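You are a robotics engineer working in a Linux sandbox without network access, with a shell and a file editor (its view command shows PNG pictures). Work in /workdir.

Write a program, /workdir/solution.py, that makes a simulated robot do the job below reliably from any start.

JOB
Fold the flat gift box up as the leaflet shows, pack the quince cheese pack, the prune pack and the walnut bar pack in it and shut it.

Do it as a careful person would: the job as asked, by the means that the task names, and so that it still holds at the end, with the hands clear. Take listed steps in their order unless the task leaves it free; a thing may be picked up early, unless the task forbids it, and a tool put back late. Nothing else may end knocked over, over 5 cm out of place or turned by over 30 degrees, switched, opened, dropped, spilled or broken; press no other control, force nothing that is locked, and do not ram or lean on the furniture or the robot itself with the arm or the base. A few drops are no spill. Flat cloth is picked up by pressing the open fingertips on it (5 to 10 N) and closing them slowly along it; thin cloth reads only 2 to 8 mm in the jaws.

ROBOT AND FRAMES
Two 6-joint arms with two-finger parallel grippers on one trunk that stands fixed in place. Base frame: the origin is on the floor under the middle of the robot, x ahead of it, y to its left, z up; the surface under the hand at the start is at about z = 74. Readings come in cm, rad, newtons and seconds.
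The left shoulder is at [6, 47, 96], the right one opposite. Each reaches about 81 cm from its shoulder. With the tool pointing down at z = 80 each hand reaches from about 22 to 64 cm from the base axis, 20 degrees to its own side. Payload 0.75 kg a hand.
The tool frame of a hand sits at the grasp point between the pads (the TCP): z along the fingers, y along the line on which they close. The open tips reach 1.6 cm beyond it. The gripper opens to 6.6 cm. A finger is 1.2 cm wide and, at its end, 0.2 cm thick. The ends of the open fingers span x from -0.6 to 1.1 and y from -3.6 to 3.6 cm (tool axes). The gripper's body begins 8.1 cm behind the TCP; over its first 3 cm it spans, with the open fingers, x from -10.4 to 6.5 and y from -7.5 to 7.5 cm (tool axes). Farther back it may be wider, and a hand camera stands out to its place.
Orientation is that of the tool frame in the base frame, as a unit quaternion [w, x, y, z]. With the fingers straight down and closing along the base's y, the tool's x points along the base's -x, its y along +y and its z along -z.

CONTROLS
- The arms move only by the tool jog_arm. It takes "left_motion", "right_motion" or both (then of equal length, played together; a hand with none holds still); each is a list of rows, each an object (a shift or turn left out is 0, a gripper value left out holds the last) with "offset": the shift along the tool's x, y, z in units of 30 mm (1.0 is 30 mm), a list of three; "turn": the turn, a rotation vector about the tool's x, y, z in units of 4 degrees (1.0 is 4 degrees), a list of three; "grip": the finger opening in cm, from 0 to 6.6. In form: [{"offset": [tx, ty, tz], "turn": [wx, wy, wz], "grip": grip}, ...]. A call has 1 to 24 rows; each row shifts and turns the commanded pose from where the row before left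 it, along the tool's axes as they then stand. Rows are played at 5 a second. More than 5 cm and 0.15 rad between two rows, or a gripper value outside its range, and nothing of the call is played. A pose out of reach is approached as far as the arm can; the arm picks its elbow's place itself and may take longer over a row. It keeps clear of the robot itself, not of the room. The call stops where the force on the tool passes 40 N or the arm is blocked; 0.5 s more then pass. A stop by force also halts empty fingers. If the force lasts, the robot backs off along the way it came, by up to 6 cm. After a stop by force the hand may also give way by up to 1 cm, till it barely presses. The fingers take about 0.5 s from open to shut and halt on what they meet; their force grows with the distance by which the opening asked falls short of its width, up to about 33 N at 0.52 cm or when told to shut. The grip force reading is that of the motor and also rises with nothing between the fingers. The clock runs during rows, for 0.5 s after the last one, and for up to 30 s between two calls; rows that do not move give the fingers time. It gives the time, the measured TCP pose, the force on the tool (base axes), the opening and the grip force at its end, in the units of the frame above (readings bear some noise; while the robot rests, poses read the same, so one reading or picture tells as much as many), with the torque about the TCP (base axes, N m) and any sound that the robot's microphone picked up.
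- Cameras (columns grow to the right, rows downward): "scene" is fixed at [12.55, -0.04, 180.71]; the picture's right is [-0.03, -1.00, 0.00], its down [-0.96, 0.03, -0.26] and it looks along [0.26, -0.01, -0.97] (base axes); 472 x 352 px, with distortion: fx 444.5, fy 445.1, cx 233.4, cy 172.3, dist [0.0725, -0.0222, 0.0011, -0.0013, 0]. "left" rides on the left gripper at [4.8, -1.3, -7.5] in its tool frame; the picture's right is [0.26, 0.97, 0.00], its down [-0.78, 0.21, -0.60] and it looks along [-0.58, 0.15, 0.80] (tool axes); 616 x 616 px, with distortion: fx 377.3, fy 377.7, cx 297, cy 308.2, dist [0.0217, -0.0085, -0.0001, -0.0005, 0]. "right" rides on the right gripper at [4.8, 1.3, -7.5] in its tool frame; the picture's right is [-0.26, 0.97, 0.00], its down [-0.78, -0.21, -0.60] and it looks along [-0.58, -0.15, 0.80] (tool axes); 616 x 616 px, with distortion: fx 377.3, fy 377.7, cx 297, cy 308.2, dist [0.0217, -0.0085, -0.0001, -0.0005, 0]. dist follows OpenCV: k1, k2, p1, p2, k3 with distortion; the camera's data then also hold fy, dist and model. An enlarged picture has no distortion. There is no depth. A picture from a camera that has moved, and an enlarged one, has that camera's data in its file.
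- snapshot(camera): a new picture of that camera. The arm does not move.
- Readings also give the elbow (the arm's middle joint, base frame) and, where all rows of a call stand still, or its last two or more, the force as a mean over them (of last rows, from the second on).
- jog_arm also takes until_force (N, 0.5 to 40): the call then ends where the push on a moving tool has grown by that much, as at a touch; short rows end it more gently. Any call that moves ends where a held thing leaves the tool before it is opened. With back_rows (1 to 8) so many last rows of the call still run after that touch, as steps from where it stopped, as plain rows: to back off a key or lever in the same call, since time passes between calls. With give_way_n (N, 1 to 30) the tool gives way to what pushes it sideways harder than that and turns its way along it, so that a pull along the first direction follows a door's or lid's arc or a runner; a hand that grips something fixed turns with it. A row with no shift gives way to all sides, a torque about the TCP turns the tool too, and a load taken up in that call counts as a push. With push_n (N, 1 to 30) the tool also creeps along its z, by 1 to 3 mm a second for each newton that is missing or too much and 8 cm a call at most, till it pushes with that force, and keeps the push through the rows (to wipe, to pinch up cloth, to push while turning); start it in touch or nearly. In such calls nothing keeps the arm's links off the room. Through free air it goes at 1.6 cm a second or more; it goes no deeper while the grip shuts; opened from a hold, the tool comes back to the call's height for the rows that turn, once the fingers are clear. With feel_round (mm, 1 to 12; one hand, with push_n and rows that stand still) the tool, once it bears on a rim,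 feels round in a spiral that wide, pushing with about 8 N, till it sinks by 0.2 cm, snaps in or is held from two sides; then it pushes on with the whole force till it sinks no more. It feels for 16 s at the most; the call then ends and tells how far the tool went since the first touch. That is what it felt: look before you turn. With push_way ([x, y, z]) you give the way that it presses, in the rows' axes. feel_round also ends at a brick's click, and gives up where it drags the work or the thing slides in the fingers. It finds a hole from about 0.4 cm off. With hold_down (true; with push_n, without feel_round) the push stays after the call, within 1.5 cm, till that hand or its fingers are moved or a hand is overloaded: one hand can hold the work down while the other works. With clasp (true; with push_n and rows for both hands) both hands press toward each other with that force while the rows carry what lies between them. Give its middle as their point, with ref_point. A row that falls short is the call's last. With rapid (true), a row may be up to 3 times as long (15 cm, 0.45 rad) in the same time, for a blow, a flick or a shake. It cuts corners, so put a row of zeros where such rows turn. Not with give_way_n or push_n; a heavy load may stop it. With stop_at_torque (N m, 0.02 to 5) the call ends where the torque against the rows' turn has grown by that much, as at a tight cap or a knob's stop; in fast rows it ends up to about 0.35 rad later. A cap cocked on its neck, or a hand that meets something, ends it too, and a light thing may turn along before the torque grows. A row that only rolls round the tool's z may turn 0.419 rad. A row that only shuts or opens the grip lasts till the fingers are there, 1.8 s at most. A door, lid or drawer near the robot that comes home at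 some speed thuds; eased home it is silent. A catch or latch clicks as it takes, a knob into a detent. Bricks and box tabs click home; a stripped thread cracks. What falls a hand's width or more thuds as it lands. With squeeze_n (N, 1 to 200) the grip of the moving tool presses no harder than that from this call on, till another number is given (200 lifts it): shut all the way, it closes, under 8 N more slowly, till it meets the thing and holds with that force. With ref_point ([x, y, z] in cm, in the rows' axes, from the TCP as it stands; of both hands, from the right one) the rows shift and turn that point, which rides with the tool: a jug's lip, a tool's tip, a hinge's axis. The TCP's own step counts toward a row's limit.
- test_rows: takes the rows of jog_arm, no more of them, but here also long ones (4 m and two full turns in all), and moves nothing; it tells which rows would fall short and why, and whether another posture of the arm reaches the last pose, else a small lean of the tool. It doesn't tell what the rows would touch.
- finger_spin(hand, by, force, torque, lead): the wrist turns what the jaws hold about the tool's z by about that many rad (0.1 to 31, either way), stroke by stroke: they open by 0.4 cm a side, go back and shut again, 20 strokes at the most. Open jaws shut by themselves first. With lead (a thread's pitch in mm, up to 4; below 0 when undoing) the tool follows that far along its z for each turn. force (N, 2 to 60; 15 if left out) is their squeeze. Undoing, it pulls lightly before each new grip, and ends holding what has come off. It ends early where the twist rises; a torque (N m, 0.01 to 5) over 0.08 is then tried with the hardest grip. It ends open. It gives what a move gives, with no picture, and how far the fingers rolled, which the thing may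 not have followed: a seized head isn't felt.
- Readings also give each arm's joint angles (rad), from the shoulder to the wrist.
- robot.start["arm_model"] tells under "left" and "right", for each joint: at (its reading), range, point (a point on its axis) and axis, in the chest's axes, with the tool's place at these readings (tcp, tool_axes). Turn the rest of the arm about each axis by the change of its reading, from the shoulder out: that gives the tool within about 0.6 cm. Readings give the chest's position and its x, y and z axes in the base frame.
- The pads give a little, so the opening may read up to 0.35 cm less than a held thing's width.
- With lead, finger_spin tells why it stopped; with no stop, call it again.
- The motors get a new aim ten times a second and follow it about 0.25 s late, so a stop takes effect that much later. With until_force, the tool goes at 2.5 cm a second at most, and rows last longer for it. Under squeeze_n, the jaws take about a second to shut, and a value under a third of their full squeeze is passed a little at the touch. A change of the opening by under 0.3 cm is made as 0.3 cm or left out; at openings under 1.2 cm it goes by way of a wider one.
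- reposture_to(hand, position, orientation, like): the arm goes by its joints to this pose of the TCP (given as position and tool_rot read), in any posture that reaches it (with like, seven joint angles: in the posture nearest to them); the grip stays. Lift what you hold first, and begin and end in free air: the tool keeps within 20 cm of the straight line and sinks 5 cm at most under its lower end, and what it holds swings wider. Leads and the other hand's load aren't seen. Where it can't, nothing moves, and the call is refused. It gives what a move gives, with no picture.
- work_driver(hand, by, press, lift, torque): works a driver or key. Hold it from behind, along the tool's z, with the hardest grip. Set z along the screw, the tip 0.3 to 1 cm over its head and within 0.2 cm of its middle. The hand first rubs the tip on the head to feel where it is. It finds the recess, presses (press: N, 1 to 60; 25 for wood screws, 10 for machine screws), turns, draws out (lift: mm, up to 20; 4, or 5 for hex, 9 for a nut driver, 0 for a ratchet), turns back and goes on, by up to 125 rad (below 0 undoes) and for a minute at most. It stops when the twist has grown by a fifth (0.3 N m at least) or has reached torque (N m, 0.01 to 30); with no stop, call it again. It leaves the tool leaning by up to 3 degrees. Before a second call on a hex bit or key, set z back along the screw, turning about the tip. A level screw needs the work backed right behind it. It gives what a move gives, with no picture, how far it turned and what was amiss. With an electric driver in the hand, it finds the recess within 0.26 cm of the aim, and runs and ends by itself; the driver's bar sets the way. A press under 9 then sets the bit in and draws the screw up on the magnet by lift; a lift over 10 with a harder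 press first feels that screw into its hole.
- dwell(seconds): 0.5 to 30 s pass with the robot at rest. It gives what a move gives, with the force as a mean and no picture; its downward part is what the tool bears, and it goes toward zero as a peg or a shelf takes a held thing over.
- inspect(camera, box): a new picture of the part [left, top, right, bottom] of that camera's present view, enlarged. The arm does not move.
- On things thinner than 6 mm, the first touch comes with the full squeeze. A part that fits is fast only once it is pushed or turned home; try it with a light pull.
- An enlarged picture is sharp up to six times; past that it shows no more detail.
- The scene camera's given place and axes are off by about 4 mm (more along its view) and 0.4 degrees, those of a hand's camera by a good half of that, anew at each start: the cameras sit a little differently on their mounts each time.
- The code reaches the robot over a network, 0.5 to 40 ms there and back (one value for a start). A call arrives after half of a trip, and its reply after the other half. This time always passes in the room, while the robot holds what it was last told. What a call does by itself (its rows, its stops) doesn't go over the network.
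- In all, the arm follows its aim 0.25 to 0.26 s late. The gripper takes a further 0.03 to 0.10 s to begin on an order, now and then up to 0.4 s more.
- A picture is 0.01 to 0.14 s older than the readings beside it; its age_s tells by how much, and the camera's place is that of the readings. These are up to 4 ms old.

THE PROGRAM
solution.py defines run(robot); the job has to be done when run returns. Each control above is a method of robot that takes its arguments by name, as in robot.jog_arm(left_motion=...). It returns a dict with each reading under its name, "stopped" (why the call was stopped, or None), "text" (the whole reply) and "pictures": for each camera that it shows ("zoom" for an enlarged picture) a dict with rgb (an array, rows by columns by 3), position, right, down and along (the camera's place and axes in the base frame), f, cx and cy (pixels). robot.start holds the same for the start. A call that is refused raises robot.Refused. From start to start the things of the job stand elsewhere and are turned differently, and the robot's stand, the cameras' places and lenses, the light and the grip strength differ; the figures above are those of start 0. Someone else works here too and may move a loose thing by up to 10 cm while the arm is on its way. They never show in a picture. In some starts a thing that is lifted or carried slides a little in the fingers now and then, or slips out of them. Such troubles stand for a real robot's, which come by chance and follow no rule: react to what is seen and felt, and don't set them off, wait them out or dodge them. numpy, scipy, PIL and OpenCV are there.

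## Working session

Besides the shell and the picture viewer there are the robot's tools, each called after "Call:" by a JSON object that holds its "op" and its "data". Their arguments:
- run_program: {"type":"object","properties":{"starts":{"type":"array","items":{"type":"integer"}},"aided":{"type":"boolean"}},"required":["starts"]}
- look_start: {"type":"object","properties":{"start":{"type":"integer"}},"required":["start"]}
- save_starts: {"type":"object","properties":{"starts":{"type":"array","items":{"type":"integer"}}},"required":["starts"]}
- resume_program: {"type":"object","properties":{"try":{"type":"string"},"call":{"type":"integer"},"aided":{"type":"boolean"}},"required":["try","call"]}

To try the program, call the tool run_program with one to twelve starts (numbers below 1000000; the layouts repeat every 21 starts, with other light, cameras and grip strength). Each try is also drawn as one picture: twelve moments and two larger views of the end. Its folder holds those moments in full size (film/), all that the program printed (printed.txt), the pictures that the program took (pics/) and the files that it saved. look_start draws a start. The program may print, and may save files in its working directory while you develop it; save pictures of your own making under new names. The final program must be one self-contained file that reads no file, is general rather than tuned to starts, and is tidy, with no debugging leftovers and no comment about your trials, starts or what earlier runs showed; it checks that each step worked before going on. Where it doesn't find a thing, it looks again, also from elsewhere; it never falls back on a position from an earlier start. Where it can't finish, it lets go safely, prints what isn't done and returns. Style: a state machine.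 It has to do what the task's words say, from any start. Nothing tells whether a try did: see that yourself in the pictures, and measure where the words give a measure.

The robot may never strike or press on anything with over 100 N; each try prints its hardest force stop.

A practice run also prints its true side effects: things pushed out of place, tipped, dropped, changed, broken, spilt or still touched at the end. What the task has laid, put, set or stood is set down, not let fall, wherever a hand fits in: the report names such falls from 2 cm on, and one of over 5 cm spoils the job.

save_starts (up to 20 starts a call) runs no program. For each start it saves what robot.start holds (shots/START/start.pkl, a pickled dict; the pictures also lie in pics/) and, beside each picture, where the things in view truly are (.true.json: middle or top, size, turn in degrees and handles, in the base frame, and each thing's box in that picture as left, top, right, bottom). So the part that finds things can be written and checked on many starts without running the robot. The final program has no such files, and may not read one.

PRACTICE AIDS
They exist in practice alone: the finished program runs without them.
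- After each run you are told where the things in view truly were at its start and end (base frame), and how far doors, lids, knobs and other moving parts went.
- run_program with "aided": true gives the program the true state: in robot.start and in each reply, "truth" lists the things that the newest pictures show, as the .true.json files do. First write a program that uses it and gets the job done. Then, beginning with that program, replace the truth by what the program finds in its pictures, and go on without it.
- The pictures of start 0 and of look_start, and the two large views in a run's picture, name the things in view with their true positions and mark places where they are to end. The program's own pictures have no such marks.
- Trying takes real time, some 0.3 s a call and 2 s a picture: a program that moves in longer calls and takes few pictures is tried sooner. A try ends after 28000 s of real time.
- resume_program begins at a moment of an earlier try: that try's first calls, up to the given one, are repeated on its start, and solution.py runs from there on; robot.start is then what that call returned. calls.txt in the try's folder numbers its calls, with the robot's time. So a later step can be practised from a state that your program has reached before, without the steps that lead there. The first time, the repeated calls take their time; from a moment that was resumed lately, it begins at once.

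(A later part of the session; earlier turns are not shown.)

```bash
cd /workdir/dev; sed -n 560,1109p job.py
```

```text
        self.go({h: sliding + under[:1]}, step=1)
        self.show('under', h)
        self.play({h: under[1:]})
        self.shut(h, grasp)
        self.show('shut', h)
        self.go({h: [held(-flip, a) for a in np.linspace(0, 92, 20)]})
        self.show('front up', h)
        self.dwell(5)
        loose = held(-flip, 60, 3.0)
        self.go({h: [held(-flip, a) for a in np.linspace(92, 60, 5)] + [loose, loose, loose.backed(4)]})
        self.est.loosen(0.3, 1)
        self.est.expect(3, front=46, top=3, inner=10)
        self.survey(front=(0, 90))

    def crease_top(self, h='right'):
        """Bends the crease at the front wall's top, with the pads over the narrow strip beyond it."""
        def astride(flip):
            return self.top_pinch(flip, self.angle('front'), self.angle('top') + self.angle('inner') / 2, 3.5)

        def way(flip):
            return [astride(flip).backed(7), astride(flip), self.top_pinch(flip, 35, 50), self.top_pinch(flip, 20, 100)]

        (flip,), press = self.arrange((35, 4), h, FLIPS, way, lambda _: FRONT_HOLDS)
        self.hold(OTHER[h], press, 12)
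        self.travel(h, astride(flip).backed(7))
        self.confirm(h)
        self.go({h: [astride(flip).backed(3)]})
        self.look(h)
        self.go({h: [astride(flip)]}, step=1)
        self.settle(h)
        self.shut(h, astride(flip))
        self.show('shut', h)
        for tops in (np.linspace(10, 50, 8), np.linspace(50, 100, 8)):
            self.go({h: [self.top_pinch(flip, np.interp(top, [0, 100], [self.angle('front'), 20]), top) for top in tops]})
            self.show('top', h)
        self.dwell(5)
        loose = self.top_pinch(flip, 40, 65, 3.5)
        self.go({h: [self.top_pinch(flip, 40, 65), loose, loose, loose.backed(7)]})
        self.est.loosen(0.3, 1)
        self.est.expect(5, front=38, top=48, inner=13)
        self.look(h)

    def on_inner(self, flip, front, top, inner, tilt, push=0.0, clear=0.0):
        """One fingertip on the inner wall; once the front wall is upright, the other stands before it."""
        Rp, tp = panel_frames({'front': front, 'top': top, 'inner': inner})['inner']
        point = Rp @ [0, -18.4, -0.3 - clear] + tp + UP * CARD / 2
        grip = (point[1] + 9.5) / polar(tilt)[0] if front == 90 else 6.0
        return self.place(point, -UP + Y * tand(tilt), flip * Y, grip, (0, flip * grip / 2, TIP), push * Rp[:, 2])

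    def on_front(self, flip, front, tilt, push=0.0, clear=0.0):
        """One fingertip on the front wall's outer face."""
        Rp, tp = panel_frames({'front': front})['front']
        point = Rp @ [0, -13.0, -0.2 - clear] + tp
        return self.place(point, -UP + Y * tand(tilt), flip * Y, 6.2, (0, -flip * 3.1, TIP), push * Rp[:, 2])

    def over_wall(self, flip, grip, height, out=0.0):
        """The fingers astride the double wall, the outer one on its outer face."""
        return self.place([0, grip / 2 - 9.31 - out, height], -UP, flip * Y, grip)

    def roll_front(self, h='right'):
        """Rolls the inner wall over with one finger while the other keeps the front wall upright."""
        front, top, inner = (self.angle(name) for name in ('front', 'top', 'inner'))

        def rising(flip):
            if top + inner > 90:
                return [self.on_front(flip, front, 55, clear=1.5), self.on_front(flip, front, 55, 3),
                        self.on_front(flip, (front + 90) / 2, 42, 3), self.on_front(flip, 90, 28, 3)]
            return [self.on_inner(flip, front, top, inner, 35, clear=2.2), self.on_inner(flip, front, top, inner, 35),
                    self.on_inner(flip, 72, top + 5, inner + 4, 35, 1), self.on_inner(flip, 90, top + 8, inner + 6, 35, 1.5)]

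        def rolling(flip):
            return [self.on_inner(flip, 90, 78, max(35, inner + 6), 25 if inner < 40 else 10, 3),
                    self.on_inner(flip, 90, 88, max(55, inner + 10), 3, 3)]

        def way(flip):
            return (rising(flip) if front < 78 else []) + rolling(flip) + [self.over_wall(flip, 1.0, 0.6)]

        (flip,), press = self.arrange((35, 4), h, FLIPS, way, lambda _: FRONT_HOLDS)
        if OTHER[h] not in self.holding:
            self.hold(OTHER[h], press, 12)
        if front < 78:
            self.travel(h, rising(flip)[0].backed(3))
            if self.tries:
                self.confirm(h)
            self.go({h: rising(flip)[:1]})
            self.settle(h, 0.3)
            self.go({h: rising(flip)[1:]}, step=0.6, turn=3)
            self.show('upright', h)
            self.go({h: rolling(flip)}, step=0.6, turn=3)
            self.show('bend', h)
            if self.miss(h)[2] > 2:
                raise Setback('the inner wall has caught on the ears')
        else:
            self.travel(h, self.over_wall(flip, 4.4, 8, 1.0))
            self.confirm(h)
            self.go({h: [self.over_wall(flip, 4.4, 1.5, 1.0)]}, step=1)
        self.squeeze_front(h, flip)

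    def squeeze_front(self, h, flip):
        """Squeezes the inner wall against the front wall and draws it down until its tabs click."""
        def aim(height, grip=0.0, force=0.0):
            return self.over_wall(flip, 1.0, height).moved(0, grip, -force * UP)

        closing = (2.8, 0.7), (2.2, 1.0), (1.7, 1.5), (1.3, 2.0)
        stroke = [(2.3, 0)] * 3 + [(2.0, 0.5), (1.7, 1), (1.4, 1.2), (1.1, 1.2), (0.9, 1.2), (0.9, 1.2)]
        self.go({h: [self.over_wall(flip, 3.4, 0.6)]}, step=0.6)
        self.show('low', h)
        self.play({h: [self.over_wall(flip, grip, height) for grip, height in closing for _ in range(2)]})
        self.est.expect(4, front=52, top=52, inner=60)
        for squeeze in (8, 11, 14, 9):
            self.play({h: [aim(2.3)] * 4}, squeeze_n=200)
            self.show(f'squeeze {self.fine()}', h)
            if not 0.5 < self.opening(h) < 1.9:
                raise Setback('the inner wall has not rolled in')
            self.play({h: [aim(height, force=part * min(squeeze, 10)) for height, part in stroke]}, squeeze_n=squeeze)
            self.show(f'pushed {squeeze} {self.fine()} {self.last[h + "_grasp_force"]}', h)
            if self.clicks:
                break
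            if self.opening(h) > 1.0:
                self.play({h: [aim(height) for height in (0.9, 0.9, 0.9, 1.3, 1.3)]}, squeeze_n=200)
                self.show(f'low squeeze {self.fine()}', h)
            self.play({h: [aim(height, 1.5) for height in (0.9, 0.9, 1.6, 2.3)]})
        self.go({h: [aim(0.9, 3.0), aim(0.9, 3.0), aim(7.5, 3.0)]}, squeeze_n=200)
        self.show(f'rolled {self.fine()}', h)
        self.est.loosen(0.3, 1)

    def seat_tabs(self, h='right'):
        """Presses on the double wall's top, over both tabs."""
        def aim(lean, flip, height, force=0.0):
            return self.place([0, -8.45, height], leaning(-Y, lean), flip * X, 6.6, force=-force * UP)

        option = self.handiest(h, itertools.product((0, 5), (1, -1)), lambda *o: [aim(*o, 5.4)])
        self.travel(h, aim(*option, 8.5))
        self.look(h)
        self.go({h: [aim(*option, 6.2)]})
        self.settle(h)
        for force in (4, 10):
            self.go({h: [aim(*option, 5.5, force)]})
        self.dwell(2)
        self.show('seat ' + self.fine(), h)
        self.go({h: [aim(*option, 5.6), aim(*option, 9)]})
        self.est.expect(2, top=84, inner=96)

    def guide(self, name, point, slants, stages, rest, tilt=0, h='left'):
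        """Pinches a part of the lid, leads it through stages of the folds' angles, holds it at the last and lets it go at rest.

        The other hand holds the double wall; by a tilt of the box it first lifts a flat lid off the table.
        """
        def aim(slant, flip, angles, grip=0.0):
            c, s = polar(slant)
            return self.pinch(name, angles, (point[0], point[1] + angles.get('pull', 0)), (s, -c), flip, grip)

        def path(slant, flip, n):
            start = {**self.est.box().angles, 'tilt': tilt, 'pull': 0}
            ends = list(itertools.accumulate([start, *stages, rest], lambda a, b: {**a, **b}))
            return [aim(slant, flip, {k: a[k] + (b[k] - a[k]) * t for k in a})
                    for a, b in zip(ends, ends[1:]) for t in np.linspace(0, 1, n + 1)[1:]]

        def way(slant, flip):
            return [aim(slant, flip, {'tilt': tilt}, 5.0).backed(6)] + path(slant, flip, 3)

        option, _ = self.arrange((37, -3), h, list(itertools.product(slants, (1, -1))), way)
        g, n = OTHER[h], 12
        tipping = self.clamp(lambda a: self.tipped(a, np.linspace(0, tilt, n + 1)), g)
        if tilt:
            self.play({g: tipping})
            self.est.tilt = tilt
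            self.est.expect(3, back=self.angle('back'))
            self.show('tipped', g)
        self.travel(h, aim(*option, {}, 5.5).backed(6))
        self.confirm(h)
        self.go({h: [aim(*option, {}, 5.5)]}, step=1.5)
        self.shut(h, self.aim[h])
        self.show('shut', h)
        aims = path(*option, n)
        if tilt:
            self.play({h: aims[:n], g: tipping[-2::-1]})
            self.est.tilt, aims = 0.0, aims[n:]
            self.show('level', 'both')
        self.go({h: aims[:-n]}, turn=7)
        self.show(name, h)
        self.dwell(6)
        loose = aims[-1].moved(0, 4.0)
        self.go({h: aims[-n:] + [loose, loose, loose.backed(7)]}, turn=7)
        self.est.loosen(0.3, 1)
        self.est.expect(5, **{fold: rest.get(fold, self.angle(fold)) for fold in HINGES if fold in ('back', 'lid', *rest)})

    def raise_back(self):
        stages = [{'tilt': 0, 'back': max(33, self.angle('back') + 20)}, {'back': 90, 'lid': 5, 'pull': 0.5 + 0.4 * self.tries}]
        self.guide('flap', (0, 33.3), (15, 0, 30), stages, {'back': 36, 'lid': -1, 'pull': 0}, tilt=20)
        self.survey(back=(3, 51), lid=(-6, 30))

    def fold_wing(self, name, top=115):
        s = outward_sign(name)
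        self.guide(name, (s * 11.0, 27.2), (-20 * s, -35 * s, -10 * s), [{name: top}], {name: 0.58 * top})
        self.survey(**{name: (0, 90)})

    def fold_flap(self, top=120):
        stages = [{'back': 20, 'flap': 60}, {'back': 10, 'flap': top}]
        self.guide('flap', (0, 33.3), (15, 30, 0), stages, {'back': 20, 'flap': 0.58 * top})
        self.survey(flap=(0, 90))

    def crease_wing(self, name, h='left'):
        """Lays a wing over onto the lid, which the other hand holds down."""
        outward, top = self.est.box().R @ X * outward_sign(name), 156 + 3 * self.tries

        def way(*option):
            aims = [self.side_push(name, *option, a).amid(LID_FLAT) for a in (60, 90, top)]
            return [aims[0].moved(outward * 1.2 + UP * 5)] + aims

        options = [(place, lean, flip) for lean in (15, 25, 5) for place in (24, 26, 22) for flip in (1, -1)]
        option, press = self.arrange((37, -4), h, options, way, lambda *_: [(0, 16), (0, 15), (-2, 15), (2, 15)], folds=LID_FLAT)
        self.hold(OTHER[h], press, 13)
        back = self.angle('back')
        self.est.expect(2, **LID_FLAT)
        self.travel(h, way(*option)[0])
        self.confirm(h)
        self.lay_over(h, name, option, min(self.angle(name), 80), top, 3.5, 0.1)
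        self.est.expect(4, back=back)
        self.survey(**{name: (50, 110)})

    def stand_lid(self, h='left', tilt=12):
        """Pushes the lid up from behind, so that it comes to rest nearly upright."""
        def aim(swing, flip, back, lid, tipped=0, **touch):
            c, s = polar(np.interp(back + lid, [20, 128], [28, 55]))
            z, folds = rot(UP, swing) @ [0, -c, -s], {'back': back, 'lid': lid, 'tilt': tipped}
            return self.against('lid', folds, (0, 29.6), z, flip * np.cross(z, UP), 0.0, **touch).amid(folds)

        def way(*option):
            start = aim(*option, self.angle('back'), self.angle('lid'), tilt, clear=1.5)
            return [start.moved(self.est.box().R @ [0, 5, 1]), start, aim(*option, 55, 0), aim(*option, 90, 38)]

        option, _ = self.arrange((37, -3), h, list(itertools.product((0, 15, 30), (-1, 1))), way)
        tipping = self.clamp(lambda a: self.tipped(a, np.linspace(0, tilt, 6)), OTHER[h])
        self.play({OTHER[h]: tipping})
        self.est.tilt = tilt
        self.travel(h, way(*option)[0])
        self.go({h: [way(*option)[1], aim(*option, self.angle('back'), 0, tilt)]})
        self.show('under', h)
        self.play({OTHER[h]: tipping[::-1]})
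        self.est.tilt = 0.0
        rise = [aim(*option, a, 0, push=0.5) for a in np.linspace(self.angle('back') + 2 * tilt, 90, 14)]
        self.go({h: rise + [aim(*option, 90, a, push=0.7) for a in np.linspace(0, 38, 7)]}, turn=7)
        self.show('stood', h)
        self.dwell(8)
        easing = [aim(*option, *angles) for angles in np.linspace((90, 38), (42, 16), 10)]
        self.go({h: easing + [aim(*option, 42, 16, clear=5)]}, turn=7)
        self.est.expect(4, back=42, lid=16)
        self.survey(back=(0, 70))

    def lower_lid(self, h='left'):
        """Pushes the lid over until the flap is about to enter the box, and keeps it there."""
        def aim(flip, back, lid, **touch):
            folds, z = {'back': back, 'lid': lid}, leaning(Y, np.interp(back + lid, [50, 158], [50, 25]))
            return self.against('lid', folds, (0, np.interp(lid, [38, 68], [27, 23.5])), z, flip * X, 4.0, **touch).amid(folds)

        def now():
            return self.angle('back'), self.angle('lid')

        def way(flip):
            return [aim(flip, *now(), clear=5), aim(flip, *now()), aim(flip, 90, 38), aim(flip, 90, 68)]

        (flip,), _ = self.arrange((37, -3), h, FLIPS, way)
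        self.travel(h, way(flip)[0])
        self.confirm(h)
        self.settle(h, 0.3)
        self.go({h: [aim(flip, *angles, push=0.5) for angles in np.linspace(now(), (90, 30), 14)]}, turn=7)
        self.show('upright', h)
        self.go({h: [aim(flip, 90, a, push=1.0) for a in np.linspace(30, 68, 16)]})
        self.settle(h, 0.3)
        self.show('lower', h)
        self.est.loosen(0.5, 1.5)
        self.est.expect(3, back=88, lid=68)

    def tuck(self, flip, lid, flap, force=0.0, deeper=0.0):
        """One fingertip on the flap and the other on the lid, astride the crease between them."""
        folds, (c, s) = {'back': 89, 'lid': lid, 'flap': flap}, polar(55)
        frames, z, y = panel_frames(folds), np.array([0, c, -s]), np.array([0, s, c])
        (Rl, _), (Rf, tf) = frames['lid'], frames['flap']
        reach = (3.0 * y @ -Rl[:, 2] + CARD / 2 * (Rf[:, 2] @ Rl[:, 2] - 1)) / (Rf[:, 1] @ Rl[:, 2])
        point = Rf @ [0, 31.3 + reach, -CARD / 2] + tf + 3.0 * y + UP * CARD / 2 + Y * deeper
        return self.place(point, z, flip * y, 3.0, (0, flip * 1.5, TIP), force * z).amid(folds)

    def lid_press(self, flip, lid, pitch=85, grip=5.0, force=0.0):
        """The rear fingertip on the lid, near its front edge."""
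        (Rl, tl), (c, s) = panel_frames({'back': 89, 'lid': lid})['lid'], polar(pitch)
        point = Rl @ [0, 28.9, -CARD / 2] + tl + UP * CARD / 2
        return self.place(point, [0, c, -s], [0, flip * s, flip * c], grip, (0, flip * grip / 2, TIP), -force * UP)

    def tuck_flap(self, h='right'):
        """Takes the lid over from the other hand, which then backs the box; tucks the flap in and presses the lid home."""
        def backing(clear):
            return self.against('back', {'back': 90}, (0, 13.0), leaning(Y, 30), side * X, 6.6, clear=clear)

        g = OTHER[h]
        side = 1 if self.aim[g].R[:, 1] @ self.est.box().R[:, 0] > 0 else -1
        (flip,) = self.handiest(h, FLIPS, lambda f: [self.tuck(f, 68, 66), self.tuck(f, 84, 95), self.lid_press(f, 91)])
        self.travel(h, self.tuck(flip, self.angle('lid'), self.angle('flap')).backed(6))
        self.look(h)
        start = self.angle('lid'), self.angle('flap')
        self.go({h: [self.tuck(flip, *start).backed(0.3)]}, step=1.5)
        self.settle(h)
        self.show('astride', 'both')
        self.go({g: [self.aim[g].moved(UP * 2), backing(2.0).moved(UP * 5), backing(1.2)]})
        self.settle(g)
        self.go({g: [backing(-0.3)]})
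        self.show('behind', 'both')
        steps = np.linspace(0, 1, 10)
        sinking = [(71 + 8 * t, 104 - 2 * t) for t in steps[::2]] + [(79 + 5 * t, 102 - 8 * t) for t in steps[::2]]
        for deeper in (0, 0.5, 1.0):
            self.go({h: [self.tuck(flip, *stage, deeper) for stage in np.linspace((*start, 0), (71, 104, 2), 10)]})
            self.settle(h)
            self.show('tucked', 'both')
            self.go({h: [self.tuck(flip, lid, flap, 2, deeper) for lid, flap in sinking]})
            self.show('lowered', 'both')
            if self.miss(h)[2] < 1.0:
                break
            start = 73, 94
        self.play({h: [self.lid_press(flip, 84 + 2 * t, 55 + 30 * t, 3.0 + 0.4 * round(5 * t), 2) for t in steps]})
        self.show('pivoted', 'both')
        self.go({h: [self.lid_press(flip, 91, force=6)]}, step=0.5)
        self.show('pressed', 'both')
        self.dwell(10)
        eased = self.lid_press(flip, 90)
        self.go({h: [eased, eased.moved(UP * 6)], g: [backing(1.5), backing(2.0).moved(UP * 6)]})
        self.show('off', 'both')
        self.est.loosen(0.3, 1)
        self.est.expect(2, back=88, lid=91, flap=88, far_wing=92, near_wing=92, far=89, near=89, far_be=89, near_be=89)
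        self.survey()

    def flush(self, h='right'):
        """Whether the box keeps within the outline of a shut one, seen from above and from its side."""
        views = [self.overhead(Pack('box', *self.est.x[PLACE], TABLE, SHUT_SIZE).corners(5))]
        if self.visit(h, [self.place([-d, -4, 16], -UP, Y, 6.6) for d in (11, 8, 5)]):
            views.append(self.view(h))
            self.withdraw()
        self.look(*views)
        strays = [stray_card(self.est.admit(view), self.est.box(), self.room.open_top()) for view in views]
        log('   stray', strays)
        return max(strays) < 10


# ---------------------------------------------------------------- packing

CLEAR_Y, OPEN_TABLE = -23.0, np.array([38.0, -28.0, TABLE])
LOOKOUTS = [(36, -34), (50, -24), (34, -16)]
BERTHS = {'quince': (3.3, 3.5, 90), 'prune': (-3.4, 2.9, 90), 'walnut': (2.8, -4.0, 0)}


def least_turn(angle):
    """The smallest turn that does to a pack what this one does."""
    return (angle + math.pi / 2) % math.pi - math.pi / 2


def grasp(pack, style, grip, lift=0.0):
    """The aim astride a pack; by its style the hand may lean along the pack, roll a little about it, and be flipped."""
    (lean, roll, flip), along = style, Rz(pack.yaw) @ X
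    R = rot(along, roll) @ tool(leaning(along, lean), flip * np.cross(UP, along))
    middle = pack.p + UP * (pack.size[2] - 0.9 + 0.4 * abs(polar(lean)[1]) + 2.4 * abs(polar(roll)[1]) + lift)
    return Aim(middle - R[:, 2] * 0.8, R, grip)


def open_grasp(pack, style, lift=0.0):
    return grasp(pack, style, min(6.6, pack.size[1] + (2.0 if pack.p[2] == TABLE else 1.3)), lift)


class Packer(Handler):
    """Finds the packs and moves them."""

    def floor(self, place):
        """The height on which a pack lies at this place."""
        box = self.est.box()
        return TABLE + CARD * (np.abs((np.r_[place, 0] - box.p) @ box.R)[:2] < 8.6).all()

    def sight(self, name, view, near=None):
        """Seeks a pack in a view, and notes it if it fits fairly; gives the pack and how well it fits."""
        def allowed(P):
            close = True if near is None else np.linalg.norm(P[:, :2] - near.p[:2], axis=1) < 17
            return (P[:, 0] > self.room.near_edge - 2) & (P[:, 0] < 68) & (np.abs(P[:, 1]) < 60) & close

        pack, fit = find_pack(view, name, self.floor, allowed)
        self.seen_pack(name, view, pack, fit)
        if fit > FAIR_FIT:
            self.packs[name] = pack
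        return pack, fit

    def searches(self, spots, h='right'):
        """Views of these spots of the table: enlarged scene pictures first, then pictures from a hand."""
        for spot in spots:
            yield self.overhead(np.r_[spot, TABLE] + CUBE * [18, 18, 2])
        for spot in spots:
            outward = unit((np.r_[spot, 0] - MIRROR[h] @ SHOULDER) * [1, 1, 0])
            aims = [Aim(np.r_[spot, TABLE + 20] - outward * d, tool(leaning(-outward, lean), np.cross(UP, outward)), 6.6)
                    for d, lean in ((6, 0), (12, 15), (20, 30))]
            if self.visit(h, aims):
                yield self.view(h)

    def locate(self, name):
        """Finds a pack anew, with both hands out of the way; looks from more places until it shows clearly."""
        self.withdraw()
        self.packs.pop(name, None)
        self.whole = self.view('scene')
        (rough, _), best = self.sight(name, self.whole), (None, FAIR_FIT)
        for view in self.searches(([] if rough is None else [rough.p[:2]]) + [self.est.box().p[:2], *LOOKOUTS]):
            best = max(best, self.sight(name, view), key=lambda found: found[1])
            if best[1] > CLEAR_FIT:
                break
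        if best[0] is None:
            raise Setback(f'the {name} pack is not in sight')
        self.packs[name] = best[0]

    def transfer(self, pack, goal, style, half_turns):
        """The aims that carry a pack to its goal, no higher than other packs and the box demand, and the pack as it ends."""
        box, aims, (lean, roll, flip) = self.est.box(), [], style
        shift, turn = goal.p - pack.p, least_turn(goal.yaw - pack.yaw) + half_turns * math.pi
        for t in np.linspace(0, 1, 2 + int(max(np.linalg.norm(shift) / 2, abs(turn) / 0.13))):
            there = Pack(pack.name, *(pack.p + t * shift)[:2], pack.yaw + t * turn, TABLE, pack.size)
            from_box = np.linalg.norm(np.maximum(np.abs((there.p - box.p) @ box.R)[:2] - 9.3, 0))
            lift = np.clip(14.5 - from_box, 3.6, 7.6) if self.angle('far') > 45 else 3.6
            aims.append(grasp(there, (lean, roll * (1 - t), flip), 0.0, lift))
        return aims, Pack(pack.name, *goal.p[:2], pack.yaw + turn, goal.p[2], pack.size)

    def handling(self, pack, goal, h):
        """The style of grasp, and the half turns, with which a pack can be carried to a goal; None if there is none."""
        def way(style, half_turns):
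            aims, end = self.transfer(pack, goal, style, half_turns)
            ends = [aims[-1], grasp(end, (style[0], 0, style[2]), 6.0)]
            return [grasp(pack, style, 6.6, 9), grasp(pack, style, 6.6)] + aims[::3] + ends

        styles = itertools.product(range(-36, 37, 12), range(-16, 17, 8), (1, -1))
        styles = sorted(styles, key=lambda style: abs(style[0]) + 2.6 * abs(style[1]))
        return self.choose(h, itertools.product(styles, (0, 1, -1)), way, enough=1.2, least=-0.3)

    def approach(self, name, style, wary, h):
        """Brings the open hand down over a pack; False if the pack is seen to lie elsewhere by now."""
        known = self.packs[name]
        hover = open_grasp(known, style, 9)
        self.travel(h, hover.moved(hover.R[:, 0] * 2))
        pack, fit = self.sight(name, self.view(h), known)
        if fit <= FAIR_FIT:
            self.locate(name)
        if fit <= FAIR_FIT or np.linalg.norm(pack.p - known.p) > 2.5:
            return False
        pack.yaw = known.yaw + least_turn(pack.yaw - known.yaw)
        self.go({h: [open_grasp(pack, style, 3)]})
        self.settle(h, 0.25)
        close, _ = self.sight(name, self.view(h), pack)
        self.packs[name] = pack
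        if wary and (close is None or np.linalg.norm(close.p - pack.p) > 1.0):
            self.go({h: [open_grasp(pack, style, 9)]})
            self.locate(name)
            return False
        return True

    def pick(self, name, style, h):
        pack = self.packs[name]
        self.go({h: [open_grasp(pack, style)]}, step=1.5)
        self.play({h: [grasp(pack, style, 0.0)] * 6}, squeeze_n=15)
        self.show('grasp', h)
        if abs(self.opening(h) - pack.size[1] + 0.1) > 0.45 + abs(style[1]) / 50:
            raise Setback(f'the {name} pack is not between the fingers')
        self.carrying = True
        return self.packs.pop(name)

    def set_down(self, goal, style, h):
        self.settle(h, 0.25)
        self.go({h: [grasp(goal, style, 0.0, 0.5), grasp(goal, style, 0.0).moved(0, force=-2 * UP)]}, step=1)
        self.show('down', h)
        self.carrying = False
        loose = grasp(goal, style, goal.size[1] + 0.9)
        self.play({h: [loose] * 3}, squeeze_n=200)
        self.go({h: [loose.moved(UP * 5), grasp(goal, style, 6.6, 9)]})

    def rake(self, name):
        """Slides a pack that no grasp reaches toward the open table, under pressing fingertips."""
        pack, box = self.packs[name], self.est.box()
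        others = [other for other in self.packs.values() if other is not pack]

        def free(shift):
            there = Pack(name, *(pack.p + shift)[:2], pack.yaw, TABLE, pack.size)
            return (self.room.on_table(there.p[None] - 2 * X)
                    and box_gap(there.balls(), box) > min(0.3, box_gap(pack.balls(), box) - 0.2)
                    and not any(other.covers(there.corners(), 0.3).any() for other in others))

        def way(shift, lean, heading, flip):
            toward = np.array([*polar(heading), 0])
            R = tool(leaning(toward, lean), flip * np.cross(toward, UP))
            press = Aim(pack.p + UP * (pack.size[2] + 0.6 * polar(lean)[1]) - R[:, 2] * TIP, R, 2.0)
            return [press.moved(UP * 6), press, press.moved(shift)]

        shifts = [d * np.array([*polar(a), 0]) for a in range(0, 360, 30) for d in (5, 9)]
        shifts = sorted((s for s in shifts if free(s) and free(s / 2)), key=lambda s: np.linalg.norm(pack.p + s - OPEN_TABLE))
        for shift, h in itertools.product(shifts[:6], ('right', 'left')):
            option = self.choose(h, itertools.product([shift], (15, 30, 45), range(0, 360, 30), (1, -1)), way, least=0.3)
            if option is not None:
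                log('   rake', h, option)
                above, press, _ = way(*option)
                self.travel(h, above)
                self.bear(h, press, 5)
                self.wipe({h: [self.aim[h].moved(shift * t, force=self.aim[h].force) for t in np.linspace(0, 1, 13)]}, 5)
                return
        raise Setback(f'the {name} pack is out of reach')

    def move_pack(self, name, goal_of, h='right'):
        """Carries a pack to the goal that a function gives, and looks where it has come to lie."""
        for attempt in range(6):
            option = self.handling(self.packs[name], goal_of(), h)
            log('   pack', name, option)
            if option is None:
                self.rake(name)
                self.locate(name)
            elif self.approach(name, option[0], attempt < 3, h):
                break
        else:
            raise Setback(f'the {name} pack is out of reach')
        aims, goal = self.transfer(self.pick(name, option[0], h), goal_of(), *option)
        style = option[0][0], 0, option[0][2]
        self.go({h: aims}, turn=8)
        if goal.p[2] > TABLE:
            self.packs[name] = Pack(name, *goal.p[:2], goal.yaw, TABLE + 7.6)
            self.look(h)
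            del self.packs[name]
            aims, goal = self.transfer(goal, goal_of(), style, 0)
        self.go({h: [aims[-1], grasp(goal, style, 0.0, 3)]})
        self.set_down(goal, style, h)
        if self.sight(name, self.view(h), goal)[1] <= CLEAR_FIT:
            self.locate(name)

    def berth(self, name):
        """A pack's place in the box."""
        (x, y, turn), box = BERTHS[name], self.est.box()
        return Pack(name, *box.point('base', x, y)[:2], box.yaw + math.radians(turn), TABLE + CARD)

    def parking(self, name):
        """The nearest free place for a pack that is clear of where the box is folded."""
        pack = self.packs[name]
        others = [other for other in self.packs.values() if other is not pack]
        places = itertools.product(range(29, 55), range(-46, -26), (pack.yaw, 0.0, math.pi / 2))
        spots = [Pack(name, *place, TABLE, pack.size) for place in places]
        spots.sort(key=lambda spot: np.linalg.norm(spot.p - pack.p) + 2 * (spot.yaw != pack.yaw))
        for margin, spot in itertools.product((1.5, 0.3), spots):
            if (spot.corners()[:, 1].max() < CLEAR_Y - 1.5 and self.room.on_table(spot.corners(1))
                    and self.room.leaflet_gap(spot.balls()) > 6 and not any(spot.crowds(other, margin) for other in others)):
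                return spot
        raise Setback('there is no free place on the table')

    def packed(self, name):
        """Whether a pack lies flat inside the box's walls."""
        pack, box = self.packs[name], self.est.box()
        return pack.size[2] < 3 and (np.abs((pack.corners() - box.p) @ box.R)[:, :2] < [8.1, 8.6]).all()
```

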